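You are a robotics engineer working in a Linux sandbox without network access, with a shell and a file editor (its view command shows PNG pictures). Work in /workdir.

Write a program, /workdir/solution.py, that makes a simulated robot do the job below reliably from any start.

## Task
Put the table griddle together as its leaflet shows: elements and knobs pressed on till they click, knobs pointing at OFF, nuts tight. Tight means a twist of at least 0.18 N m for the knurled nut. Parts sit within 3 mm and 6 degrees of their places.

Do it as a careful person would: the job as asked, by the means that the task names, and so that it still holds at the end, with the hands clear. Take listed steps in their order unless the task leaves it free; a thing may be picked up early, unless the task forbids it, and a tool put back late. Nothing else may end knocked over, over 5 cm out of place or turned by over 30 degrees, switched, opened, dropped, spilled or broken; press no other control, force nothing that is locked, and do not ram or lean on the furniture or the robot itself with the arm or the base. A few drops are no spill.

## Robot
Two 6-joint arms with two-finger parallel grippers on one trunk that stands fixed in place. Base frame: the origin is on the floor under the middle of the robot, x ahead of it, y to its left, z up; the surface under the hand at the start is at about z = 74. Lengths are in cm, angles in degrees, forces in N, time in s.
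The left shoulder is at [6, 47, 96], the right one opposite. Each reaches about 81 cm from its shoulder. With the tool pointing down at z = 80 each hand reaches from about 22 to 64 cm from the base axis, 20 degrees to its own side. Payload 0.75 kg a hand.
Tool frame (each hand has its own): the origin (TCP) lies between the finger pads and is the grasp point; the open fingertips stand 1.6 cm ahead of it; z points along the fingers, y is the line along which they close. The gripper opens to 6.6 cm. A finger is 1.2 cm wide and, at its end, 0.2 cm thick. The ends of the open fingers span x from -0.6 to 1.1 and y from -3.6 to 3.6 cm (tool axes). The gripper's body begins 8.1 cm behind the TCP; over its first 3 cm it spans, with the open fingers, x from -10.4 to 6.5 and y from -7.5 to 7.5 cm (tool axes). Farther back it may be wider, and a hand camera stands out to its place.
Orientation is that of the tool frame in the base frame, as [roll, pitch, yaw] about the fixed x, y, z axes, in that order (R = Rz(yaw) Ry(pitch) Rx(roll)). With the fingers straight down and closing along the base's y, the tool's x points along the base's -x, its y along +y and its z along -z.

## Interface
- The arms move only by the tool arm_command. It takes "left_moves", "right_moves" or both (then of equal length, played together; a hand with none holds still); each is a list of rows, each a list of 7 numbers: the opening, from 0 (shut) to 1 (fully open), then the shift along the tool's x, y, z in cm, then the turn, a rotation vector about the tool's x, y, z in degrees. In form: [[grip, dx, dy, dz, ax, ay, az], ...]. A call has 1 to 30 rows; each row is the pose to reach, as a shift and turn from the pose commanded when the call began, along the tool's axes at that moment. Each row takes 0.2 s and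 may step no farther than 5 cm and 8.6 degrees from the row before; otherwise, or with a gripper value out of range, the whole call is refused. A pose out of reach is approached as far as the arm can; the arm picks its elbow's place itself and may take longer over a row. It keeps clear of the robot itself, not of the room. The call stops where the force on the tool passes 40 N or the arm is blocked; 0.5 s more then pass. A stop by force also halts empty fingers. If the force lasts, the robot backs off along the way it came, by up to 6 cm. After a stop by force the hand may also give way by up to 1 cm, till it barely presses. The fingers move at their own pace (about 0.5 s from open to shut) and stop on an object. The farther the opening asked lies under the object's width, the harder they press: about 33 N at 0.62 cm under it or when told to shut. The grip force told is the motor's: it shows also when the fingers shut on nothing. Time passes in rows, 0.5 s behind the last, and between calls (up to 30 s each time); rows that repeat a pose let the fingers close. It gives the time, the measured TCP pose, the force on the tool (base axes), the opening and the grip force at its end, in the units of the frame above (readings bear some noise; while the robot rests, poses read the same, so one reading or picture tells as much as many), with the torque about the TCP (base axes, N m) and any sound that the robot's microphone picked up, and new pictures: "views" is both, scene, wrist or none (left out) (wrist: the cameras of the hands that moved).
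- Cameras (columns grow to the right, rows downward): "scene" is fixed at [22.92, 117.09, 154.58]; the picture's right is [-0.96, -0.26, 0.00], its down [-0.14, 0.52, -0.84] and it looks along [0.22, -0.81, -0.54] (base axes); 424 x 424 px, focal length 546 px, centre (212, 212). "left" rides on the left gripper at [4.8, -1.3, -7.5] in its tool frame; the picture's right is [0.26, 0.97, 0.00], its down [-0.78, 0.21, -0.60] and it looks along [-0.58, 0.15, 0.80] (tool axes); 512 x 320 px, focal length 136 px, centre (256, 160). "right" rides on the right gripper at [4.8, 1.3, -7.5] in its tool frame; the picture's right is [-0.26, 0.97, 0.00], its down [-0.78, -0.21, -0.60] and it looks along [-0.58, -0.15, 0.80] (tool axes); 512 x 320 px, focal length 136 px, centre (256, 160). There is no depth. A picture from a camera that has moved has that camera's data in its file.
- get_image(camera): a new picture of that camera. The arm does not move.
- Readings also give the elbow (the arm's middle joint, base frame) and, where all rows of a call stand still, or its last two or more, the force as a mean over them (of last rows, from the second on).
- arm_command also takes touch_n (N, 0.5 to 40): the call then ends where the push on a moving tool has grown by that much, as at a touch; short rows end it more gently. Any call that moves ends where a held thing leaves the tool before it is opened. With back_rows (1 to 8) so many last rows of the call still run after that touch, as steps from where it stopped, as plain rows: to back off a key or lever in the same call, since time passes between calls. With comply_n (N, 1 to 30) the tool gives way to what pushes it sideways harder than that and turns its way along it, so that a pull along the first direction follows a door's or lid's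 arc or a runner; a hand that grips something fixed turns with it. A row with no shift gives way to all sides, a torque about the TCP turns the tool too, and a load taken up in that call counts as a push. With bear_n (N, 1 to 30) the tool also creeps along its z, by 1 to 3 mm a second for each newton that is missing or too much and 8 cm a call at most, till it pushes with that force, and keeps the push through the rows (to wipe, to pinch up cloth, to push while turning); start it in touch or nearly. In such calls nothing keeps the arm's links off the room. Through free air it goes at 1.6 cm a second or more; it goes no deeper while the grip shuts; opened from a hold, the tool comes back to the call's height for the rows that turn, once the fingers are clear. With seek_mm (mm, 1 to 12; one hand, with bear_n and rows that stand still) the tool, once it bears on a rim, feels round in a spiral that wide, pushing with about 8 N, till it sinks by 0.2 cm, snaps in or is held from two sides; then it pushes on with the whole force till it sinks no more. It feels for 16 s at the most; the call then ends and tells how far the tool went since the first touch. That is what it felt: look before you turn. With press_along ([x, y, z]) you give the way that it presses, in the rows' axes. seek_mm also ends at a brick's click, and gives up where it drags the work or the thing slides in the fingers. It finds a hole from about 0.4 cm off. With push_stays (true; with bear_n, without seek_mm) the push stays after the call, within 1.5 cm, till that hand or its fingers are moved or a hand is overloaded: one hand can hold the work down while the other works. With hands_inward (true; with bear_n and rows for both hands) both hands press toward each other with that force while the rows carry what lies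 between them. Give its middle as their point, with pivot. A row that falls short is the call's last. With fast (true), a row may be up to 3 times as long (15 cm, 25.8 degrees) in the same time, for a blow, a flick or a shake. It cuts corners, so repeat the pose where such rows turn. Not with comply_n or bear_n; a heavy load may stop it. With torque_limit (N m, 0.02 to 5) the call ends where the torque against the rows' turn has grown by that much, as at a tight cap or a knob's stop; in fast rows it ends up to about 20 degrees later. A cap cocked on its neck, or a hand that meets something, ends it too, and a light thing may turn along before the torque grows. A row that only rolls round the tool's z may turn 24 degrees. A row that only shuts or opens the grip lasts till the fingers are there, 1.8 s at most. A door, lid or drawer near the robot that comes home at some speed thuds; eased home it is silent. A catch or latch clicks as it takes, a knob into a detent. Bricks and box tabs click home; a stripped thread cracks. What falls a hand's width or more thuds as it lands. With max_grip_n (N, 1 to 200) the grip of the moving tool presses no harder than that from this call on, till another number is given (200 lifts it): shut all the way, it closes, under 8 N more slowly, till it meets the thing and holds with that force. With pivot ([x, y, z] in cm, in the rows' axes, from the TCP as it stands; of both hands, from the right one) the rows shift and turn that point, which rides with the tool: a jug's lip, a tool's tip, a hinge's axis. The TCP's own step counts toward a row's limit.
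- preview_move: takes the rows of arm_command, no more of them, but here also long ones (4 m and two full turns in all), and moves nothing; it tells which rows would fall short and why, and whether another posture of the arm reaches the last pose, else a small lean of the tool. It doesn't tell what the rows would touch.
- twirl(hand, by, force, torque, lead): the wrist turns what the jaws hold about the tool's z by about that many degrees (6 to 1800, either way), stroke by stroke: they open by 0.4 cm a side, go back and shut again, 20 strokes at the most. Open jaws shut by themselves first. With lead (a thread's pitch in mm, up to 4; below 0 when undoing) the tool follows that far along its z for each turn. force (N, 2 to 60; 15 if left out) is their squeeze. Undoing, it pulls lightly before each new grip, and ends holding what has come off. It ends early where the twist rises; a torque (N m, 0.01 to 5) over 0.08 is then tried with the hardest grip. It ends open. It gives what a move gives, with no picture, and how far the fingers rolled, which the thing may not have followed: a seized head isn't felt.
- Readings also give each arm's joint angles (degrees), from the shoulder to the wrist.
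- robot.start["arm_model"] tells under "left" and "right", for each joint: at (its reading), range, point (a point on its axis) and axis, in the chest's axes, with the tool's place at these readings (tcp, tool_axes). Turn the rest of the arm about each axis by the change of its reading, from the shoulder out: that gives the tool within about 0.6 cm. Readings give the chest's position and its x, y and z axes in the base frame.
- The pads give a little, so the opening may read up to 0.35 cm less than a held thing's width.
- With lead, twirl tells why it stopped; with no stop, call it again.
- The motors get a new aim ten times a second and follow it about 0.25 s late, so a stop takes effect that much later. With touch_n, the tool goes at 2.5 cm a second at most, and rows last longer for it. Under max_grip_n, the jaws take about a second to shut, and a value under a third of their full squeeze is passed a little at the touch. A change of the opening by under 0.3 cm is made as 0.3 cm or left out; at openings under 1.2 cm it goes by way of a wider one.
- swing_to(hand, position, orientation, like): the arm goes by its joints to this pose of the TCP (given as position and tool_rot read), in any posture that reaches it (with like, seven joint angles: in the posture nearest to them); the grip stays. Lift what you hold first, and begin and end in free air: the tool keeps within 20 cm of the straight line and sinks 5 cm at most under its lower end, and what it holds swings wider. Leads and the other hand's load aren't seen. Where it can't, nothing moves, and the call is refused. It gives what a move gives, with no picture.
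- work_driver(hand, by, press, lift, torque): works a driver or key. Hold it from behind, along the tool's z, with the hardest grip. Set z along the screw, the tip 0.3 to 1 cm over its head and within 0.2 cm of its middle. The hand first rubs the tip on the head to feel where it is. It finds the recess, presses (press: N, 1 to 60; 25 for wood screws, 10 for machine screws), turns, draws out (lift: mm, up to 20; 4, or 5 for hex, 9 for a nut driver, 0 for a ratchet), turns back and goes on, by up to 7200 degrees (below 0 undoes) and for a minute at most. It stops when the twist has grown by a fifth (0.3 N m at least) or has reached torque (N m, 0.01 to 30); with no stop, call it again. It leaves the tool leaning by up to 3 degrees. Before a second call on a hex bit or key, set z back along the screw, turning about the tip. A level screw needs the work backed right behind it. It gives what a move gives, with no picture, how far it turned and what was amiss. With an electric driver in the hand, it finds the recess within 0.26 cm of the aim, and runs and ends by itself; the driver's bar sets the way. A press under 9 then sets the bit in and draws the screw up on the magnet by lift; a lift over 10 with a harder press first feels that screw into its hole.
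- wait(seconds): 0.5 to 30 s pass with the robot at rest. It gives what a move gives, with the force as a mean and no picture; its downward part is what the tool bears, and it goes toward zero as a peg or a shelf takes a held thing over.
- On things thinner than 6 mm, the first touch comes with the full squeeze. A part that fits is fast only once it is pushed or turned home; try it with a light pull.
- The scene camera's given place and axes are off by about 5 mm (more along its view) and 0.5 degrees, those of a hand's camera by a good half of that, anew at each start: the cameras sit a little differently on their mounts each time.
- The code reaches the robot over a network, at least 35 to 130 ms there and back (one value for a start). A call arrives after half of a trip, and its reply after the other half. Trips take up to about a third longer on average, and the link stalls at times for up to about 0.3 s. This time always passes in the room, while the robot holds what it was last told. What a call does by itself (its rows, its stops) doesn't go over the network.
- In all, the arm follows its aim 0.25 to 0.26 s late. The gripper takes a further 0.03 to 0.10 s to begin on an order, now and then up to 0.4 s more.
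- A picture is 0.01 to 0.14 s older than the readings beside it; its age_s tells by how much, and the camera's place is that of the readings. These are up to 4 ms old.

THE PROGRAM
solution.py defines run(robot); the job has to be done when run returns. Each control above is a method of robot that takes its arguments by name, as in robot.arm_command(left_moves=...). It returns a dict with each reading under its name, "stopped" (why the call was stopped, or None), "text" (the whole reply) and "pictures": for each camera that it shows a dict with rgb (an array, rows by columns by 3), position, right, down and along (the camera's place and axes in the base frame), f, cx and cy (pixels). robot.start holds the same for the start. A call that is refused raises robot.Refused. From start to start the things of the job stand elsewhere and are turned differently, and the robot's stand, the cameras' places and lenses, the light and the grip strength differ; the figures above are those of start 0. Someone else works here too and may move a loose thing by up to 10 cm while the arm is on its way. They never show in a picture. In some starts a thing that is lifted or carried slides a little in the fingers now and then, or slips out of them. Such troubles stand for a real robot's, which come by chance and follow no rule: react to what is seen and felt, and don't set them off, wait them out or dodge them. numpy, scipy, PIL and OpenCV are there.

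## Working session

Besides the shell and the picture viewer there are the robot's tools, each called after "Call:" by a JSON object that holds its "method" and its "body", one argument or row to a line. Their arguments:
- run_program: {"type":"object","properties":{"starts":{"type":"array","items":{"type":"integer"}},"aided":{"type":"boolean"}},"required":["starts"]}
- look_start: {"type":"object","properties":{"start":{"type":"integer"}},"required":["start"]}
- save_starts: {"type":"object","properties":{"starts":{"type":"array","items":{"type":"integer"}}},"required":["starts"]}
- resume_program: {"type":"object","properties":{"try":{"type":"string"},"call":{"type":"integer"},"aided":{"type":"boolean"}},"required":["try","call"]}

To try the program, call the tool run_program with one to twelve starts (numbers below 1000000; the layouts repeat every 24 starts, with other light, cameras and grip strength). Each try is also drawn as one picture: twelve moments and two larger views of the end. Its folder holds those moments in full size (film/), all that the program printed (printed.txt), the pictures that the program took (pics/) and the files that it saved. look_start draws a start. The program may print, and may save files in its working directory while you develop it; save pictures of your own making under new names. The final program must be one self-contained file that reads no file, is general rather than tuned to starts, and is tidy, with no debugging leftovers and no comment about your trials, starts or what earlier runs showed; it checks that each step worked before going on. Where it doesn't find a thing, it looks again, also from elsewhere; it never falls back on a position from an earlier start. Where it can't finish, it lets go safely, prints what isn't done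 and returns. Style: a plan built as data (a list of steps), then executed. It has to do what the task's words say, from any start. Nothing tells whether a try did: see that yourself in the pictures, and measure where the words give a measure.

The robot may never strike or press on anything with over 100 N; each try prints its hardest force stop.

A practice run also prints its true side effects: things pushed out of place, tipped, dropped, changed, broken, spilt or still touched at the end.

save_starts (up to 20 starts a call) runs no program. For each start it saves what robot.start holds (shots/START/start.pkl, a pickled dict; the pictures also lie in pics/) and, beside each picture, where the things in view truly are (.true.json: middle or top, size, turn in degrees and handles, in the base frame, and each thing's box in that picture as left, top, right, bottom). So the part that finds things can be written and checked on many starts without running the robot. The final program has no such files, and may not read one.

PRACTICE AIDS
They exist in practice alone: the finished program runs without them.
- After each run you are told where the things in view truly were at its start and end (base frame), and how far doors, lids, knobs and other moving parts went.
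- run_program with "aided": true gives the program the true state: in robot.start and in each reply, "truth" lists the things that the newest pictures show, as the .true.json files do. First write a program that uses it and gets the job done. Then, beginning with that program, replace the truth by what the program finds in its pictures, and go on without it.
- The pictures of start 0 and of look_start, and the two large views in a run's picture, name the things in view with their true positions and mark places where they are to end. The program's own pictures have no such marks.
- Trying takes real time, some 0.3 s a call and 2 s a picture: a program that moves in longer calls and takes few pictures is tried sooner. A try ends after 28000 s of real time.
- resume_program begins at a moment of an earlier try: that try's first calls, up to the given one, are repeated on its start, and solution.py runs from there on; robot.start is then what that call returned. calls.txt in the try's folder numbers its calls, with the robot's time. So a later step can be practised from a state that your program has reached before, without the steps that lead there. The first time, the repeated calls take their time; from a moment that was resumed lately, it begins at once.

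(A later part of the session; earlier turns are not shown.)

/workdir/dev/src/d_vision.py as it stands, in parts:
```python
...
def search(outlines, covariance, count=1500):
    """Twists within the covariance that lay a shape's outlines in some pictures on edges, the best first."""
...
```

```bash
cd /workdir/dev; cat src/f_arm.py
```

```text
# --------------------------------------------------------------------------------------
# The arms. Poses are where the tool truly is; aims are the joint angles it is told.
# --------------------------------------------------------------------------------------

ROW_CM, ROW_DEGREES, ROW_ROLL, ROWS_PER_CALL = 4.8, 8.3, 23.0, 30
ROLL = np.eye(6)[5]
STIFFNESS = np.array([105.0, 460.0, 395.0, 135.0, 240.0, 18.0])  # N cm for each degree
WAIST_STRAIN = 6.7  # the waist's motor gives out a little beyond this many degrees

# Friction leaves each joint about this far from its aim after it moved up or down its range.
# The arm's weight adds a sag that grows as it reaches out.
LAGS = np.array([(-0.13, 0.08, 0.13, -0.12, -0.3, -0.13), (0.13, 1.6, 0.6, 0.17, 0.08, 0.13)])
SAG = np.array([0.0, 0.6, 0.34, 0.0, 0.0, 0.0])
RUN_UP = np.array([0.3, 0.0, 0.6, 0.4, 0.3, 0.4])


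class Trouble(Exception):
    """A step did not work out as planned."""


class Missing(Trouble):
    """A thing is not seen where it was."""

    def __init__(self, thing):
        super().__init__(f"the {thing.name} is not seen where it should be")
        self.thing = thing


class Askew(Trouble):
    """A thing sits askew on its seat, and it is known how."""


class Occupied(Trouble):
    """Something lies at a spot that seemed to be free."""

    def __init__(self, point):
        super().__init__("something lies at the spot that was chosen")
        self.point = point


class Impasse(Trouble):
    """Trying again would not help."""


class Arm:
    def __init__(self, robot, hand):
        self.robot, self.hand = robot, hand
        self.side = 1 if hand == "left" else -1
        self.friction = LAGS.copy()
        self.mishaps = []
        self.opening = OPEN
        self.load = self.held = self.gripped = self.origin = None
        self.clicked = False
        self.read(robot.start)
        self.aim, self.aim_known = self.joints, False
        picture = Picture(robot.start["pictures"][hand])
        self.known = Calibration(hand, inverse(tool_pose(hand, self.joints)) @ picture.pose)

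    def read(self, reply):
        pose = shift(*reply[self.hand + "_position"])
        pose[:3, :3] = Rotation.from_euler("xyz", reply[self.hand + "_tool_rot"], True).as_matrix()
        self.joints = joints_for(self.hand, pose)
        self.width = reply[self.hand + "_grip_width"]
        for sound in re.findall(r"\b(?:snap|click|pop)\b", reply["text"]):
            self.clicked = sound != "pop"
        self.force = np.array(reply[self.hand + "_contact_force"])

    @property
    def pose(self):
        return tool_pose(self.hand, self.joints + self.known.offsets)

    @property
    def lags(self):
        return self.lags_at(self.joints)

    def lags_at(self, joints):
        return self.friction + SAG * max(joints[1] / 60, 0) ** 3

    def joints_at(self, poses):
        return joints_for(self.hand, poses) - self.known.offsets

    def margin(self, poses):
        return joint_margin(self.joints_at(poses))

    def picture(self, masked=True):
        picture = Picture(self.robot.get_image(camera=self.hand)["pictures"][self.hand])
        picture.hand, picture.joints = self.hand, self.joints
        picture.pose = self.known.camera(self.joints)
        if masked:
            picture.covered = finger_mask(picture, self.known.mount, self.width)
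        picture.n = self.robot._n  #D
        return picture

    def lose_aim(self):
        """Rows count from the last aim. After a stop, that is only known roughly."""
        self.aim = np.clip(self.joints - self.lags.mean(axis=0), JOINT_LOW, JOINT_HIGH)
        self.aim_known = False

    def fix_aim(self):
        """In free air, sets the aim anew."""
        if not self.aim_known:
            pose = tool_pose(self.hand, self.aim)
            like = np.insert(self.aim * (-self.side, 1, 1, -self.side, 1, -self.side), 2, 0)
            angles = Rotation.from_matrix(pose[:3, :3]).as_euler("xyz", degrees=True)
            try:
                self.read(self.robot.swing_to(hand=self.hand, position=pose[:3, 3].tolist(),
                                              orientation=angles.tolist(), like=like.tolist()))
            except self.robot.Refused:
                return
            self.aim_known = True

    def line(self, start, end, speed):
        """Joint readings, a row apart, that take the tool straight from one to another."""
        first, last = tool_pose(self.hand, start), tool_pose(self.hand, end)
        swing = norm((jacobian(self.hand, (start + end) / 2) @ (end - start))[3:])
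        rows = int(max(norm((last - first)[:3, 3]) / (0.2 * speed), swing / 7.5)) + 1
        steps = np.r_[0.4, np.ones(rows - 1), 0.5, 0.15] if rows > 2 else np.ones(rows)
        path = []
        for part in np.cumsum(steps) / steps.sum():
            between = start + part * (end - start)
            pose = tool_pose(self.hand, between)
            pose[:3, 3] = (first + part * (last - first))[:3, 3]
            joints = between + wrap(joints_for(self.hand, pose) - between)
            path.append(np.clip(joints, JOINT_LOW, JOINT_HIGH))
        return path

    def aims_for(self, path, least=0.02):
        """The aims that draw the joints along a path in spite of their friction."""
        aims, aim, reached = [], self.aim, self.joints
        for joints in path:
            moves = np.abs(joints - reached) > least
            aim = np.where(moves, joints - np.where(joints > reached, *self.lags_at(joints)), aim)
            reached = np.where(moves, joints, reached)
            aims.append(aim)
        return aims

    def track(self, *poses, speed=20.0):
        """The aims that go straight from pose to pose through free air."""
        path = [self.joints]
        for pose in poses:
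            path += self.line(path[-1], self.joints_at(pose), speed)
        return self.aims_for(path[1:] + path[-1:])

    def move(self, *poses, speed=20.0, opening=None):
        self.play(self.track(*poses, speed=speed), opening)

    def glide(self, poses, speed):
        """Goes along closely spaced poses, speeding up and slowing down gently."""
        poses = np.array([self.pose, *poses])
        steps = [to_twist(inverse(a) @ b) for a, b in zip(poses, poses[1:])]
        rows = np.cumsum([0] + [max(norm(step[:3]) / (0.2 * speed), norm(step[3:]) / 7, 1e-6) for step in steps])
        paces = np.r_[0.25, 0.5, 0.75, np.ones(max(int(rows[-1]) - 2, 0)), 0.75, 0.5, 0.25, 0]
        times = np.cumsum(paces) / paces.sum() * rows[-1]
        self.play(self.aims_for(np.array([np.interp(times, rows, joint) for joint in self.joints_at(poses).T]).T))

    def play(self, aims, opening=None):
        if opening is not None:
            self.opening = opening
        play_together({self: aims})

    def grip(self, opening):
        self.play([self.aim] * 2, opening)

    def slopes(self, point):
        """How a point of the tool shifts, and the tool turns, for one degree of each joint."""
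        slopes = adjoint(shift(*-point)) @ jacobian(self.hand, self.joints + self.known.offsets)
        return np.kron(np.eye(2), self.pose[:3, :3]) @ slopes

    def error(self, pose, point):
        """The shift of a point of the tool, and the turn, that would take it to a pose."""
        now = self.pose
        return np.r_[carry(pose, point) - carry(now, point), to_twist(pose @ inverse(now))[3:]]

    def strain(self, force, point=BITE):
        """How far the aims must lie beyond the joints to put a force on a point of the tool."""
        return self.slopes(point)[:3].T @ force / RAD / STIFFNESS

    def lean(self, force):
        """The strain for a sideways force. The wrist is given more, against its friction."""
        return self.strain(force) * (1, 1, 1, 1, 3, 1)

    def steps(self, point, way):
        """The joint steps that shift a point of the tool a short way while the elbow rests."""
        slopes = self.slopes(point) * np.c_[[1, 1, 1, 0.02, 0.02, 0.1]] * (1, 1, 0, 1, 1, 1)
        return np.linalg.pinv(slopes, 1e-5)[:, :3] @ way

    def approach(self, pose, point=BITE, clear=0.0, beyond=0.0):
        """Comes down on a pose precisely: every joint takes a run-up and slows down.

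        Over the last clear cm the way is straight down. Beyond is for feeling what lies there.
        """
        goal, down = self.joints_at(pose), self.steps(point, -UP)
        ways = np.where(down < -0.02, -1, 1)
        path = [self.joints - down * max(clear + 0.6 + self.error(pose, point)[2], 0)]
        for left in (1, 1, 0.65, 0.4, 0.2, 0.07, 0):
            path.append(goal - down * (clear + 0.7 * left) - ways * RUN_UP * left)
        for left in np.linspace(1, 0, int(np.ceil((clear + beyond) / 0.22)) + 1)[1:]:
            path.append(goal + down * (beyond - (clear + beyond) * left ** 1.4))
        self.play(self.aims_for(path, 1e-6))
        if not beyond:
            slot = (ways < 0) * 1, range(6)
            self.friction[slot] += 0.3 * np.clip(self.joints - self.aim - self.lags[slot], -0.3, 0.3)
        note(3, "approach", self.error(pose, point), "lag", self.joints - self.aim, "F", self.force)  #D

    def arrive(self, pose, clear):
        """Approaches a pose, and again if the first time leaves the fingers off their place."""
        drift = np.zeros(3)
        for _ in range(3):
            self.approach(shift(*drift) @ pose, clear=clear)
            error = self.error(pose, BITE)[:3]
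            if norm(error) > 1.0:
                raise Trouble("the hand does not get to its place")
            if norm(error * (0.5, 0.5, 1)) < 0.17:
                return
            drift += 0.4 * error

    def land(self, pose, point):
        """Comes down short of a pose, and goes on in small steps until something bears the tool."""
        self.approach(raised(pose, 0.35), point, 0.3, 0.05)
        start = self.error(pose, point)[2]
        for way in np.arange(0.1, 1.2, 0.1):
            self.ramp(self.steps(point, -0.1 * UP), 1)
            note(3, "land", way, self.error(pose, point)[2] - start, self.force)  #D
            if self.error(pose, point)[2] - start < way - 0.13:
                return

    def ramp(self, steps, rows, **options):
        """Moves the aims on by some steps, evenly."""
        play_together({self: np.linspace(self.aim, self.aim + steps, rows + 1)[1:]}, **options)

    def relax(self):
        """Stops pushing."""
        self.ramp(self.joints - self.lags.mean(axis=0) - self.aim, 2)

    def bear(self, force, point=BITE):
        """Presses down with about this force on what the tool touches."""
        strain = self.strain(-force * UP, point)
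        self.ramp(self.joints + strain - np.where(strain > 0, *self.lags) - self.aim, 4)

    def sway(self, force):
        """Leans to all sides in turn, and twists a little to and fro."""
        angles = np.arange(12) * np.pi / 3
        self.play([self.aim + self.lean(force * np.array([np.cos(angle), np.sin(angle), 0]))
                   + ROLL * 0.7 * force * np.sin(angle / 2) for angle in angles] + [self.aim])

    def rub(self, force):
        """Leans one way and then the other in a light touch, and presses down at each end."""
        self.bear(2)
        strokes = ((0.5, 0), (1, 0), (1, 0), (1, 0), (1, 4), (1, 8), (1, 8), (0.5, 2), (0, 0))
        self.play([self.aim + self.lean(side * part * force) + self.strain(-down * UP)
                   for side in (1, -1) for part, down in strokes])


def play_together(tracks, **options):
    """Sends aims for one arm or both. Rows too long for one step are split."""
    arms, rows = list(tracks), [np.array([arm.aim for arm in tracks])]
    for row in range(max(map(len, tracks.values()))):
        ahead = [np.clip([track[min(row, len(track) - 1)] for track in tracks.values()],
                         JOINT_LOW - 0.6, JOINT_HIGH + 0.6)]
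        while ahead:
            steps = [to_twist(inverse(tool_pose(arm.hand, old)) @ tool_pose(arm.hand, new))
                     for arm, old, new in zip(arms, rows[-1], ahead[-1])]
            if all(norm(step[:3]) < ROW_CM and norm(step[3:]) < (ROW_DEGREES if norm(step[:5]) > 1e-6 else ROW_ROLL)
                   for step in steps):
                rows.append(ahead.pop())
            else:
                ahead.append((rows[-1] + ahead[-1]) / 2)
    for first in range(1, len(rows), ROWS_PER_CALL):
        batch, moves = np.array(rows[first:first + ROWS_PER_CALL]), {}
        for arm, aims in zip(arms, np.swapaxes(batch, 0, 1)):
            back, grip = inverse(tool_pose(arm.hand, arm.aim)), min(arm.opening / OPEN, 1.0)
            moves[arm.hand + "_moves"] = [
                np.r_[grip, to_twist(back @ tool_pose(arm.hand, aim))].tolist() for aim in aims]
        reply = arms[0].robot.arm_command(**moves, **options)
        for arm, aim in zip(arms, batch[-1]):
            arm.read(reply)
            arm.aim = aim
            if reply["stopped"] or f"{arm.hand} hand out of reach" in reply["text"]:
                arm.lose_aim()
        # A call also ends where open fingers come off a thing that both have touched; that does no harm.
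        came_off = re.search(r"row (\d+).*left the tool", reply["stopped"] or "")
        if came_off and all(arm.opening for arm in arms):
            left = rows[first + int(came_off[1]):] or rows[-1:]
            return play_together(dict(zip(arms, np.swapaxes(left, 0, 1))), **options)
        if reply["stopped"]:
            raise Trouble(f"the arm stopped ({reply['stopped']})")
```

```bash
cd /workdir/dev; cat > pk.py <<'E'
import glob,re,sys,collections
import numpy as np
want=sys.argv[1]
for f in sorted(glob.glob('/workdir/runs/0[34]*/log.txt')):
    if int(f.split('/')[-2][:3])<int(sys.argv[2]): continue
    name=None;pecks=[];sinks=[]
    for l in open(f):
        m=re.search(r'\] pick ([a-z ]+) (left|right).*lean (\S+).*opening (\S+)',l)
        if m: name=m[1];pecks=[];sinks=[];lean=m[3];op=m[4]
        m=re.search(r'peck (\d+) offset \[(.*?)\] at \[(.*?)\] sunk (\S+)',l)
        if m:
            at=np.array(m[3].split(),float);pecks.append('%.2f/%.2f'%(float(m[4]),np.hypot(*at[:2])))
        m=re.search(r'sink \S+ \[(.*?)\]',l)
        if m:
            at=np.array(m[1].split(),float);sinks.append('%.2f/%.2f'%(at[2],np.hypot(*at[:2])))
        if name and want in name and pecks and ('TROUBLE' in l or '== step' in l):
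            if len(sys.argv)<4 or len(pecks)>1 or 'TROUBLE' in l: print(f.split('/')[-2],lean,op,' '.join(pecks[-7:]).replace('0.','.'),len(pecks),'|',' '.join(sinks),'BAD' if 'TROUBLE' in l else '')
            pecks=[]
E
python pk.py cup 35
```

```text
036_start9 6.0 6.5 .98/.05 1 | -0.18/0.13 
037_start10 24.0 4.7 .09/.38 .72/.20 2 | -0.06/0.13 
037_start13 24.0 6.5 .45/.21 .21/.26 .46/.30 .39/.09 .26/.28 .40/.22 .51/.19 9 | 0.20/0.65 0.18/0.69 BAD
037_start13 24.0 6.5 1.01/.09 1 | -0.18/0.10 
037_start2 6.0 6.5 1.04/.11 1 | -0.13/0.10 
037_start9 0.0 6.5 .15/.22 .93/.14 2 | -0.09/0.02 
038_start74 0.0 6.5 1.04/.17 1 | -0.06/0.14 
038_start76 0.0 6.5 1.04/.13 1 | -0.09/0.16 
038_start77 0.0 6.5 .98/.08 1 | -0.16/0.12 
038_start78 6.0 6.5 .21/.07 .21/.04 .24/.20 1.07/.02 4 | -0.14/0.17 
038_start79 6.0 6.5 .90/.02 1 | -0.08/0.11 
038_start81 12.0 4.7 .21/.32 .21/.31 .22/.33 .31/.13 .17/.42 .15/.21 .37/.20 14 | 0.36/0.36 0.37/0.34 0.35/0.29 BAD
038_start81 6.0 6.5 1.03/.08 1 | -0.08/0.09 
038_start83 0.0 6.5 .92/.07 1 | -0.02/0.09 
039_start80 6.0 6.5 1.02/.13 1 | -0.06/0.11 
039_start84 12.0 6.5 .30/.09 .23/.13 .95/.14 3 | -0.19/0.13 
039_start85 6.0 6.5 .92/.12 1 | 0.22/0.04 0.21/0.03 0.19/0.09 
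039_start87 0.0 6.5 .98/.11 1 | -0.14/0.09 
039_start88 6.0 6.5 1.01/.09 1 | -0.10/0.08 
040_start100 12.0 6.5 1.03/.11 1 | -0.12/0.16 
040_start76 12.0 6.5 1.07/.06 1 | -0.07/0.06 
040_start91 30.0 4.7 .11/.25 .11/.20 .15/.29 .09/.07 .12/.28 .64/.13 6 | -0.11/0.12 
040_start92 6.0 6.5 .47/.08 .63/.11 2 | -0.04/0.35 BAD
040_start92 6.0 6.5 .48/.07 .42/.23 .45/.13 .46/.09 .46/.13 .92/.12 6 | -0.17/0.14 
040_start93 12.0 6.5 .96/.14 1 | -0.11/0.08 
040_start94 6.0 6.5 .95/.26 .16/.20 .54/.13 .57/.09 4 | 0.10/0.58 BAD
040_start94 24.0 6.5 .91/.08 1 | -0.14/0.03 
040_start95 6.0 6.5 .46/.23 .45/.10 .52/.10 .06/.34 .52/.30 .57/.13 6 | 0.15/0.55 BAD
040_start95 18.0 6.5 .86/.04 1 | -0.02/0.10 
040_start96 12.0 6.5 1.05/.09 1 | 0.02/0.11 
040_start97 18.0 6.5 .24/.26 .29/.30 .25/.31 .28/.28 .27/.24 .23/.23 1.10/.12 17 | -0.12/0.22 
040_start98 0.0 6.5 1.01/.13 1 | -0.13/0.09 
040_start99 12.0 6.5 .24/.29 .66/.10 2 | -0.21/0.09 
```

```bash
cd /workdir/dev; python pk.py "lock pin" 35 1; cat src/c_parts.py | sed -n 1,161p
```

```text
036_start9 30.0 2.86 1.09/.25 .61/.11 2 | 1.03/0.69 0.96/1.07 0.73/2.88 BAD
037_start13 18.0 2.86 .07/.24 1.14/.16 2 | 0.06/0.16 
037_start2 54.0 2.86 -.01/.35 .00/.18 .88/.19 3 | 0.13/0.01 BAD
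037_start9 36.0 2.86 -.01/.14 .84/.14 2 | 0.12/0.06 
037_start9 30.0 2.86 -.02/.41 .94/.19 2 | 0.14/0.04 
038_start74 6.0 2.86 .08/.18 .76/.08 2 | 0.05/0.07 
038_start76 6.0 2.86 .17/.32 .73/.13 2 | -0.04/0.07 
039_start84 6.0 2.86 .06/.28 .77/.04 2 | 0.05/0.17 
039_start87 12.0 2.86 -.12/.22 1.09/.25 2 | 0.21/0.09 0.17/0.33 
039_start88 12.0 2.86 .05/.31 .76/.10 2 | 0.05/0.12 
040_start76 6.0 2.86 .05/.24 .90/.15 2 | 0.06/0.09 
040_start90 0.0 2.86 .03/.09 .09/.17 .24/.12 .11/.14 .25/.20 .48/.34 .52/.18 9 | -0.06/0.42 BAD
040_start90 54.0 2.86 1.00/.09 1 | 0.18/0.36 BAD
040_start92 48.0 2.86 .60/.05 .64/.10 2 | 0.10/0.11 
040_start94 6.0 2.86 .00/.21 .90/.21 2 | 0.11/0.14 
040_start96 0.0 2.86 .05/.38 .76/.10 2 | 0.07/0.01 
040_start97 0.0 2.86 1.17/.26 .06/.49 .67/.21 3 | 0.04/0.04 
# --------------------------------------------------------------------------------------
# The griddle's parts. Each has its origin under its middle; the base's y runs to its rear.
# --------------------------------------------------------------------------------------

TABLE = 74.0
DECK, LEDGE, WELL, BRACKET, GROOVE, SOCKET, FLOOR = 5.8, 5.2, 4.4, 4.4, 4.4, 3.4, 2.25
BAY, MIDDLE, STUD = 6.305, 2.05, 16.0
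SPINDLES = ((2.1, -7.55), (-3.7, -7.55), (-9.5, -7.55))


def base_shape():
    shape = Shape(step=0.3)
    shape.clearance = -0.02  # its rims show right beside the parts
    shape.rect(-14.1, 14.1, -9.85, 9.85, DECK)
    shape.rect(-14.1, 14.1, -9.85, 9.85, 1.6, BRIGHT)
    shape.rect(-12.6, 12.6, -4.255, 8.35, DECK)
    shape.rect(-12.6, 12.6, -3.65, 6.745, FLOOR, weight=0.5)
    shape.rect(-12.58, 12.58, 8.93, 9.28, DECK, DARK)
    shape.rect(7.31, 12.67, -8.845, -5.245, DECK)
    shape.rect(7.31, 12.67, -8.845, -5.245, WELL, weight=0.5)
    for solid in ((-14.1, 14.1, -9.85, 9.85, 1.6, FLOOR), (-14.1, 14.1, -9.85, -4.255, 1.6, WELL),
                  (-14.1, 7.31, -9.85, -4.255, 1.6, DECK), (6, 14.1, -9.85, -8.845, 1.6, DECK),
                  (6, 14.1, -5.245, -4.255, 1.6, DECK), (12.67, 14.1, -9.85, -4.255, 1.6, DECK),
                  (-14.1, 14.1, 8.35, 9.85, 1.6, DECK), (-14.1, 14.1, 6.745, 9.85, 1.6, LEDGE),
                  (-14.1, 14.1, -4.8, -3.65, 1.6, LEDGE), (-0.107, 0.107, -4.255, 8.35, 1.6, 5.74)):
        shape.solid(*solid)
    for y in (-3.65, 6.745):
        shape.line((-12.6, y, LEDGE), (12.6, y, LEDGE))
    for side in (-1, 1):
        bay = side * BAY
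        shape.solid(side * 12.6, side * 14.1, -5.0, 9.85, 1.6, DECK)
        shape.line((side * 0.107, -4.255, 5.74), (side * 0.107, 8.35, 5.74))
        shape.rect(*sorted((side * 13.17, side * 13.54)), -4.02, 8.12, DECK, DARK)
        shape.rect(bay - 3.65, bay + 3.65, -2.5, -0.68, 2.8, weight=0.3)
        shape.rect(bay - 3.83, bay + 3.83, -2.69, -0.49, 2.8, weight=0.3)
        shape.box(bay - 1.88, bay + 1.88, 4.06, 6.23, FLOOR, SOCKET)
        shape.rect(bay - 0.35, bay + 0.35, 7.2, 7.9, LEDGE, DARK, 2)
        for end in (-1, 1):
            shape.cylinder(bay + end * 0.9, 5.155, 0.23, SOCKET, 4.05, DARK, 0.6, 1)
            shape.cylinder(side * STUD, MIDDLE + end * 3.2, 0.29, BRACKET, 5.1, weight=0.5)
        shape.cylinder(side * STUD, MIDDLE, 0.3, BRACKET, 6.9, weight=0.5)
        shape.solid(side * 14.1, side * 17.55, -2.7, 6.8, 4.1, BRACKET)
        shape.line((side * 17.55, -2.7, BRACKET), (side * 17.55, 6.8, BRACKET))
        for y in (-2.7, 6.8):
            shape.line((side * 14.1, y, BRACKET), (side * 17.55, y, BRACKET))
    for x, y in SPINDLES:
        shape.ring(x, y, 5.9, 0.915, DARK, 2)
        shape.rect(x - 0.13, x + 0.13, -5.7, -5.2, DECK, DARK)
        shape.cylinder(x, y, 0.3, DECK, 6.78, weight=0.5)
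    return shape


def slab_shape(x, y, height, tone=EITHER, holes=(), hole_tone=EITHER, step=0.25):
    shape = Shape(tone, step)
    shape.box(-x, x, -y, y, 0, height, foot=1 if tone else 0.5)
    for hole in holes:
        shape.ring(0, hole, height, 0.345, hole_tone, 1.5)
    return shape


def plate_shape(ribbed):
    shape = slab_shape(6.145, 6.225, 0.58, DARK, (5.52,), step=0.3)
    shape.box(-1.68, 1.68, -5.98, -5.4, 0.58, 2.6)
    shape.clearance = -0.1  # on its seat it lies flush with the deck
    for x in np.arange(-4, 5) * 1.263 if ribbed else ():
        shape.tube((x, -4.2, 0.66), (x, 4.2, 0.66), 0.08, weight=0.1)
    return shape


def element_shape():
    """The origin is under the middle of the plug."""
    shape = slab_shape(1.8, 0.98, 1.47, DARK, step=0.3)
    corners = np.array([(1.305, -0.98), (1.305, -2.016), (4.016, -2.016), (4.016, -8.043),
                        (1.406, -8.043), (1.406, -3.824), (0, -3.824)])
    path = [corners[0]]
    for a, b, c, radius in zip(corners, corners[1:], corners[2:], (0.54,) + 4 * (0.854,)):
        path += [b + radius * (unit(a - b) * (1 - np.sin(angle)) + unit(c - b) * (1 - np.cos(angle)))
                 for angle in np.linspace(0, np.pi / 2, 4)]
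    for side in (-1, 1):
        shape.ring(side * 0.9, 0, 1.47, 0.274)
        for a, b in zip(path, path[1:] + [corners[-1]]):
            shape.tube((side * a[0], a[1], 0.317), (side * b[0], b[1], 0.317), 0.3, DARK, 0.6)
        for a, b in zip(corners, corners[1:]):
            grow = 0.2 - 0.6 * np.abs(unit(b - a))
            low, high = np.minimum(a, b) - grow, np.maximum(a, b) + grow
            shape.solid(side * low[0], side * high[0], low[1], high[1], 0.12, 0.52)
    return shape


def pin_shape():
    shape = Shape(step=0.15)
    shape.cylinder(0, 0, 0.78, 1.72, 3.15, foot=1, chamfer=0.12)
    shape.cylinder(0, 0, 0.27, 0.2, 1.72, weight=0.4)
    return shape


def nut_shape():
    shape = Shape(step=0.2)
    shape.cylinder(0, 0, 1.25, 0, 1.3)
    shape.ring(0, 0, 1.3, 0.304, DARK, 2)
    return shape


def guard_shape(half):
    shape = Shape(step=0.3)
    shape.solid(-half, half, -0.13, 0.13, 0, 6.2)
    for side in (-1, 1):
        ends = np.array([(side * (half - 0.8), side * 0.135, 6.2),
                         (side * (0.8 - half), side * 0.135, 6.2)])
        shape.line(*ends, BRIGHT)
        shape.line(*(ends * (1, 1, 0)))
        for x in (-half, half):
            shape.line((x, side * 0.135, 0.3), (x, side * 0.135, 5.4))
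    return shape


def cup_shape():
    shape = slab_shape(2.6, 1.7, 2.8, DARK, step=0.2)
    shape.rect(-2.34, 2.34, -1.44, 1.44, 2.8)
    return shape


def knob_shape():
    """The pointer lies along y."""
    shape = Shape(DARK, 0.2)
    shape.cylinder(0, 0, 1.7, 0, 0.9, foot=1)
    shape.box(-0.45, 0.45, -1.565, 1.565, 0.9, 2.33)
    shape.rect(-0.157, 0.157, 0.27, 1.47, 2.4, BRIGHT, 2)
    return shape


RACK_FLOOR = 0.6
RACK_SLOTS = (("long guard", 0.0, 1.6), ("short guard", -7.7, -1.6), ("short guard", 7.7, -1.6))


def rack_shape():
    """The wooden rack, with the top edges of the guards that stand in it."""
    shape = slab_shape(14.33, 2.98, 2.03, step=0.4)
    for name, x, y in RACK_SLOTS:
        half = 11.7 if name == "long guard" else 5.2
        shape.tube((x - half, y, 6.75), (x + half, y, 6.75), 0.14, BRIGHT, 0.5)
    return shape


def leaflet_shape():
    """The stand that holds the leaflet; it leans back along x."""
    shape = Shape(step=1.0)
    corners = [(0, -21, 0), (15, -21, 26), (15, 21, 26), (0, 21, 0)]
    for k in range(4):
        shape.line(corners[k - 1], corners[k])
    for x in range(15):
        shape.solid(x + 0.1, 16, -20.9, 20.9, 0, (x + 1) * 26 / 15)
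    return shape


def table_shape():
    """The table's front edge and left end, from the corner where they meet."""
    shape = Shape(step=1.0)
    shape.line((0, 0, 0), (0, -80, 0))
    shape.line((50, 0, 0), (0, 0, 0))
    return shape
```

```bash
cd /workdir/dev; cat t7.py lib.py; cat src/h_world.py; grep -n "def logfit" -A14 rec.py
```

```text
from lib import *
import re,sys
LOGLEVEL=0
B=KINDS['base'].shape
for run in sys.argv[1:]:
    L=calls(run);F,_,n0=restore(f'/workdir/runs/{run}/state_8.pkl');W=F.world
    K={k['n']:k for nm,k,r in L if nm=='data:fit' and k['n']>n0 and k['name']=='base'}
    G={k['n']:k for nm,k,r in L if nm=='data:fit' and 'q' not in k and k['name']=='long guard'}
    n1=restore(f'/workdir/runs/{run}/state_19.pkl')[2]
    P=pics(run,F,list(K));R=[]
    for n,k in K.items():
        p=P[n];base=Thing('base',k['cam']@k['expected']);W.things=[base]+[Thing(a,b,posture=None) for a,b in k['others']];f=[]
        for B.clearance in (0.12,-0.02): f.append(W.fit(p,base,k['doubt']))
        c=inverse(f[0].pose)@shift(0,-3,12)[:,3];d=f[1].pose@c-f[0].pose@c
        R.append([f[0].quality,f[1].quality,f[0].share,f[1].share,norm(d),np.sqrt(np.trace(f[0].covariance[:3,:3])),np.sqrt(np.trace(f[1].covariance[:3,:3]))])
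        if min(G)<n<=n1:
            g=W.named('long guard')[0];new=p.pose@f[1].pose;dd=new@inverse(base.pose)
            for t in W.things: t.pose=dd@t.pose
            g.pose=new@shift(0,9.105,GROOVE);b=W.fit(p,g,PERCHED);print(' ',n,np.array(R[-1]),round(b.quality,2),to_twist(inverse(g.pose)@p.pose@b.pose))
        p.forget()
    R=np.array(R);print(run,len(R),R.mean(0),np.sort(R[:,1])[:4],np.sort(R[:,4])[-6:],np.median(R[:,4]))
import os,glob
os.environ['OMP_NUM_THREADS']=os.environ['OPENBLAS_NUM_THREADS']='1'
for _f in sorted(glob.glob('/workdir/dev/src/[a-y]_*.py')): exec(compile(open(_f).read(),_f,'exec'))
exec(open("/workdir/dev/rec.py").read())
from data import *
import time
np.set_printoptions(precision=2,suppress=True,linewidth=170)
def draw(pic,items,scale=3,crop=None,gamma=.8):
    im=cv2.resize((255*np.minimum(pic.rgb/255,1)**gamma).astype(np.uint8),None,fx=scale,fy=scale,interpolation=cv2.INTER_CUBIC)
    for it in items:
        o=Outline(pic,*it)
        for p,t in zip(o.pixels,o.tones):
            x,y=(p*scale-.5).astype(int); im[y:y+2,x:x+2]=(0,255,0) if t==0 else (255,0,0) if t<0 else (0,128,255)
    if crop is not None: x0,y0,x1,y1=[int(max(0,c)*scale) for c in crop]; im=im[y0:y1,x0:x1]
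    return im
class Replay:
    """moves return the readings that went with the next recorded picture"""
    def __init__(s,run):
        L=calls(run);fix=lambda r:dict(r,pictures={c:dec(p) for c,p in r.get('pictures',{}).items()})
        s.start=fix(L[0][2]);s.seq=[];last=s.start;s._n=0;s.fix=fix
        for n,k,r in L[1:]:
            if n=='get_image': s.seq.append((last,r))
            elif 'clock' in r: last=r
    def get_image(s,camera): r=s.seq.pop(0)[1];s._n=r.get('n',0);return s.fix(r)
    def arm_command(s,**k): return s.seq[0][0]
    swing_to=arm_command
def topmap(world,extra=(),sc=5):
    im=np.full((75*sc,120*sc,3),40,np.uint8);P=lambda p:np.c_[(60-p[:,1])*sc,(90-p[:,0])*sc].astype(np.int32)
    cv2.polylines(im,[P(carry(world.corner,[(60,0,0),(0,0,0),(0,-120,0)]))],0,(255,255,255))
    for s in SHOULDERS.values():
        for r in (58,68): cv2.circle(im,tuple(P(s[None])[0].tolist()),r*sc,(70,70,120))
    for t,c in [(t,(200,200,0)) for t in world.things]+[(t,(0,160,255)) for t in extra]:
        for h in t.kind.shape.hulls(): cv2.polylines(im,[cv2.convexHull(P(carry(t.pose,h)))],1,c)
    return im
view=None
def getw(st):
    w=restore(f'/workdir/dev/w/{st}.pkl');return w[0] if isinstance(w,tuple) else w
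def pics(run,F,ns):
    """pictures of a run as the program had them"""
    out={}
    for n,k,r in calls(run):
        if n.startswith('data'):continue
        if n!='get_image': last=r;continue
        if r['n'] not in ns: continue
        c,pic=list(r['pictures'].items())[0];arm=F.arms[c=='right'];arm.read(last);pic=Picture(dec(pic))
        pic.hand,pic.joints,pic.n=c,arm.joints,r['n'];pic.pose=arm.known.camera(arm.joints);pic.covered=finger_mask(pic,arm.known.mount,arm.width);out[r['n']]=pic
    return out
# --------------------------------------------------------------------------------------
# What is known about the table and the things on it.
# --------------------------------------------------------------------------------------

ROUGH = spread(0.6, 0.6, 0.2, 0.4, 0.4, 6)
EXACT = spread(0.07, 0.07, 0.05, 0.5, 0.5, 0.8)


@dataclass(eq=False)
class Thing:
    name: str
    pose: np.ndarray
    seat: np.ndarray = None     # its pose in the base's frame, once it is fitted
    home: np.ndarray = None     # where it stood before it was moved out of the way
    refits: int = 0             # how often it was seen off its seat
    # How it is raised and tilted from standing on the table; None while that is not known.
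    posture: np.ndarray = field(default_factory=shift)

    @property
    def kind(self):
        return KINDS[self.name]

    @property
    def middle(self):
        return carry(self.pose, self.kind.shape.samples[:, :3].mean(axis=0))

    @property
    def lie(self):
        """Which of its kind's postures it is nearest to."""
        return int(np.argmax([posture[2, :3] @ self.pose[2, :3] for posture in self.kind.postures()]))

    @property
    def resting_pose(self):
        if self.posture is None:
            return self.pose
        level = self.pose @ inverse(self.posture)
        return flat_pose(*level[:2, 3], TABLE, yaw_of(level)) @ self.posture

    def covers(self, points, margin):
        """Whether points lie over the thing's outline, grown by a margin."""
        outline = self.kind.shape.samples[:, :2]
        inside = carry(inverse(self.pose), points)[..., :2]
        return ((inside > outline.min(axis=0) - margin)
                & (inside < outline.max(axis=0) + margin)).all(axis=-1)


class Relief:
    """The height of everything on the table, shrunk or grown sideways by several margins."""
    CELL, LOW, SIZE = 0.25, np.array([0.0, -80.0]), (420, 640)

    def __init__(self, things):
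        heights = np.full(self.SIZE, TABLE, np.float32)
        hulls = [carry(thing.pose, hull) for thing in things for hull in thing.kind.shape.hulls()]
        for hull in sorted(hulls, key=lambda hull: hull[:, 2].max()):
            cells = np.round((hull[:, :2] - self.LOW) / self.CELL)[:, ::-1].astype(np.int32)
            cv2.fillConvexPoly(heights, cv2.convexHull(cells), hull[:, 2].max())
        self.maps = {0: heights}

    def depth(self, poses, points, margin):
        """How far the lowest of some points, carried by each pose, lies under the relief."""
        if margin not in self.maps:
            size = 2 * round(abs(margin) / self.CELL) + 1
            disc = cv2.getStructuringElement(cv2.MORPH_ELLIPSE, (size, size))
            self.maps[margin] = (cv2.dilate if margin > 0 else cv2.erode)(self.maps[0], disc)
        points = carry(poses, points)
        cells = np.round((points[..., :2] - self.LOW) / self.CELL).astype(int)
        cells = np.clip(cells, 0, np.array(self.SIZE) - 1)
        return (self.maps[margin][cells[..., 0], cells[..., 1]] - points[..., 2]).max(axis=-1)


class World:
    def __init__(self):
        self.things = []
        self.corner = None
        self.phantoms = []  # things that seemed to be there, until the fingers closed on nothing

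    def named(self, name):
        return [thing for thing in self.things if thing.name == name]

    def loose(self, name):
        return [thing for thing in self.named(name) if thing.seat is None]

    @property
    def base(self):
        return self.things[0]

    @property
    def fitted(self):
        return [thing for thing in self.things if thing.seat is not None]

    @property
    def plates(self):
        return [thing for thing in self.things if "plate" in thing.name]

    def put(self, thing, pose):
        """Notes where a thing is. What is fitted to the base goes along with it."""
        thing.pose = pose
        for part in self.fitted if thing is self.base else ():
            part.pose = pose @ part.seat

    def settle(self):
        """Levels the poses: a hand's camera sees heights and tilts as they suit that hand alone."""
        for thing in self.things:
            self.put(thing, thing.resting_pose)

    def relief(self, *without):
        return Relief([thing for thing in self.things if thing not in without])

    def in_work_area(self, points, margin):
        """Whether points are over the part of the table that belongs to this job."""
        x, y, _ = np.moveaxis(carry(inverse(self.corner), points), -1, 0)
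        right = max([rack.pose[1, 3] - 6 for rack in self.named("rack")], default=-99)
        return (x > margin) & (x < 60) & (y < -margin) & (points[..., 1] > right + margin)

    def on_plate(self, thing):
        return any(plate is not thing and plate.covers(thing.middle, 0) for plate in self.plates)

    def fit(self, picture, thing, doubt, pose=None):
        """Fits a thing to a picture, near the given pose or where it was last seen."""
        back = inverse(picture.pose)
        others = [(other.kind.shape, back @ other.pose) for other in self.things
                  if other is not thing and other.name != "leaflet"]
        pose = thing.pose if pose is None else pose
        shaded = thing.posture is None or self.base.covers(pose[:3, 3], 2.0) or self.on_plate(thing)
        if thing.posture is not None:
            doubt = moved_spread(inverse(thing.posture), doubt)
        return locate(picture, thing.kind.shape, back @ pose, doubt, others, shaded)

    def mark_backdrop(self, pictures, sought):
        """Notes the edges of the base and the plates in pictures, lest they be taken for a thing sought."""
        known = [thing for thing in [self.base] + self.plates if thing is not sought]
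        for picture in pictures:
            fits = [(thing, self.fit(picture, thing, ROUGH)) for thing in known]
            outlines = [Outline(picture, thing.kind.shape, fit.pose) for thing, fit in fits if fit.quality > 0.4]
            if outlines:
                picture.set_backdrop(outlines)
            picture.forget()
        return pictures

    def credit(self, pictures, thing):
        """How far to trust a guess: not at all if its colour is wrong, and less where the fingers found nothing."""
        backing = 2 * self.on_plate(thing) or self.base.covers(thing.middle, 0)
        low, high = np.array(thing.kind.tints).T + np.outer((-0.45, 0.45), (backing, 0, 0))
        tints = [tint(picture, thing.kind.shape, inverse(picture.pose) @ thing.pose) for picture in pictures]
        misses = sum(other.name == thing.name and other.covers(thing.middle, 0) for other in self.phantoms)
        return any(((low < value) & (value < high)).all() for value in tints) * 0.88 ** misses

    def judge(self, pictures, thing):
        """Refines a guess in the two pictures that show it best; returns the mean quality."""
        kind = thing.kind
        points = carry(thing.pose, kind.shape.samples[::len(kind.shape.samples) // 30, :3])
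        pictures = sorted(pictures, key=lambda p: -np.mean(TopView.sharpness(p, points) ** 0.25))[:2]
        large = thing.name in ("flat plate", "ribbed plate", "rack")
        turns = kind.period or tilt_of(thing.pose) > 45
        doubt = spread(0.35, 0.35, 0.1, 0.2, 0.2, 4 if large else 10 if turns else 0.1)
        step = 90 if "plate" in thing.name else 180 if thing.name in ("knob", "rack") else 360
        credit = self.credit(pictures, thing)
        if not credit:
            return 0.0
        options = [[self.fit(picture, thing, doubt, thing.pose @ turn(z=yaw)) for picture in pictures]
                   for yaw in range(0, 360, step)]
        fits = max(options, key=lambda fits: sum(fit.quality for fit in fits))
        best = np.argmax([fit.quality for fit in fits])
        thing.pose = pictures[best].pose @ fits[best].pose
        for picture in pictures:
            picture.forget()
        return credit * np.mean([fit.evidence for fit in fits])

    def judge_slanted(self, pictures, thing):
        """Refines a guess for a thing that may lie at any slant, in all pictures at once."""
        shape, results = thing.kind.shape, [(0.0, thing.pose)]
        middle = shift(*shape.samples[:, :3].mean(axis=0))
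        doubt = moved_spread(middle, spread(0.9, 0.9, 0.9, 12, 12, 12))
        for lean in itertools.product((0, -28, 28), repeat=2) if pictures else ():
            pose = results[0][1] @ middle @ turn(*lean) @ inverse(middle)
            for scale in (1, 0.4, 0.15):
                outlines = [Outline(picture, shape, inverse(picture.pose) @ pose, (), True) for picture in pictures]
                outlines = [outline for outline in outlines if outline.share > 0.2]
                pose = pose @ from_twist(search(outlines, doubt * scale ** 2)[0]) if outlines else pose
            results.append((np.mean([self.fit(picture, thing, EXACT, pose).evidence for picture in pictures]), pose))
        quality, thing.pose = max(results, key=lambda result: result[0])
        return quality * self.credit(pictures, thing)

    def candidates(self, view, name, count, posture, fallen=False):
        """Things of a kind that a top view shows outside the known ones, with their quality."""
        kind, found = KINDS[name], []
        span = 90 if "plate" in name else 360 if tilt_of(posture) else kind.period
        on_table = posture[2, 3] < FLOOR
        known = self.things if on_table else self.named(name)
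        if fallen and kind.bulk < 2:
            known = [other for other in known if other not in self.plates]
        for pose, _ in itertools.islice(view.guesses(kind.shape, span, posture), 300):
            sure = [thing for quality, thing in found if quality > kind.sure]
            if len(found) >= (count + 1 if len(sure) >= count else count + 6):
                break
            thing = Thing(name, pose, posture=posture)
            if on_table and self.on_plate(thing):
                thing = Thing(name, raised(pose, 0.65), posture=raised(posture, 0.65))
            if (self.in_work_area(carry(pose, kind.shape.samples[:, :3]), -2.4).all()
                    and (on_table or self.base.covers(thing.middle, 0))
                    and not any(other.covers(thing.middle, 0.5) for other in known + sure)):
                quality = self.judge(view.pictures, thing)
                if quality:
                    found.append((quality, thing))
        note(2, "candidates", name, [(round(float(q), 2), *t.pose[:2, 3].round(1).tolist()) for q, t in found])  #D
        return found


def table_share(pictures, corner, base):
    """How much of the strip inside a corner's edges has the hue of the table around the base."""
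    strip = carry(corner @ shift(2, -2), table_shape().samples[:, :3])
    around = carry(base.pose, [turn(z=angle)[:3, 0] * (23, 16, 0) for angle in range(0, 360, 5)])
    alike = []
    for hand in HANDS:
        inside, table = (np.concatenate([picture.hues(points) for picture in pictures if picture.hand == hand])
                         for points in (strip, around))
        alike += list(np.abs(inside - np.median(table)) < 0.15)
    return np.mean(alike)


def ribbing(pictures, plate):
    """How strongly a plate's face is striped at the pitch of the ribs."""
    x, y = np.meshgrid(np.arange(-48, 48) * 1.263 / 12, np.linspace(-3.5, 3.5, 12))
    points = carry(plate.pose, np.stack([x, y, np.full_like(x, 0.66)], axis=-1))
    strength = 0.0
    for picture in sorted(pictures, key=lambda p: -TopView.sharpness(p, points).min())[:3]:
        face = sample(picture.rgb, picture.project(carry(inverse(picture.pose), points)))
        spectrum = np.abs(np.fft.rfft(np.gradient(np.log(face.mean(axis=(0, 2)) + 8))))
        strength += spectrum[8] + spectrum[16]
    return strength
47:def logfit(self,picture,thing,doubt,fit):
48-    note(2, "measure", thing.name, "q", fit.quality, "share", fit.share, "surprise", fit.surprise, to_twist(inverse(thing.pose) @ picture.pose @ fit.pose), "sd", np.sqrt(np.diag(fit.covariance)))
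49-    keep("fit", n=picture.n, name=thing.name, pose=fit.pose, q=fit.quality, expected=inverse(picture.pose) @ thing.pose, doubt=doubt, cam=picture.pose, hand=picture.hand, mount=[a.known.mount for a in self.arms], width=[a.width for a in self.arms], others=[(t.name, t.pose) for t in self.world.things if t is not thing])
50-_bench={'rng':None,'done':set()}
51-def bench_drop(self,arm,pose):
52-    if 'DROP' not in globals() or 'guard' in arm.load.name or id(arm.load) in _bench['done']: return
53-    if _bench['rng'] is None: _bench['rng']=np.random.default_rng(int(abs(self.world.corner[1,3])*1000))
54-    rng=_bench['rng'];route=self.carrying_route(arm,pose);got=[]
55-    arm.play=got.append;arm.glide(route,10);del arm.play
56-    k=int(rng.integers(2,11)) if rng.random()<0.85 else int(rng.integers(2,26))
57-    if rng.random()>DROP or k+3>len(got[0]): return
58-    _bench['done'].add(id(arm.load));_bench['open']=(arm.hand,k-1,min((arm.width+0.5)/OPEN,1))
59-    with suppress(Trouble): arm.play(got[0][:k+3])
60-    arm.lose_aim();note(0,'BENCH DROP',arm.load.name,k,(arm.pose@arm.held)[:3,3],(inverse(self.world.base.pose)@arm.pose@arm.held)[:2,3])
61-    raise Trouble('dropped')
```

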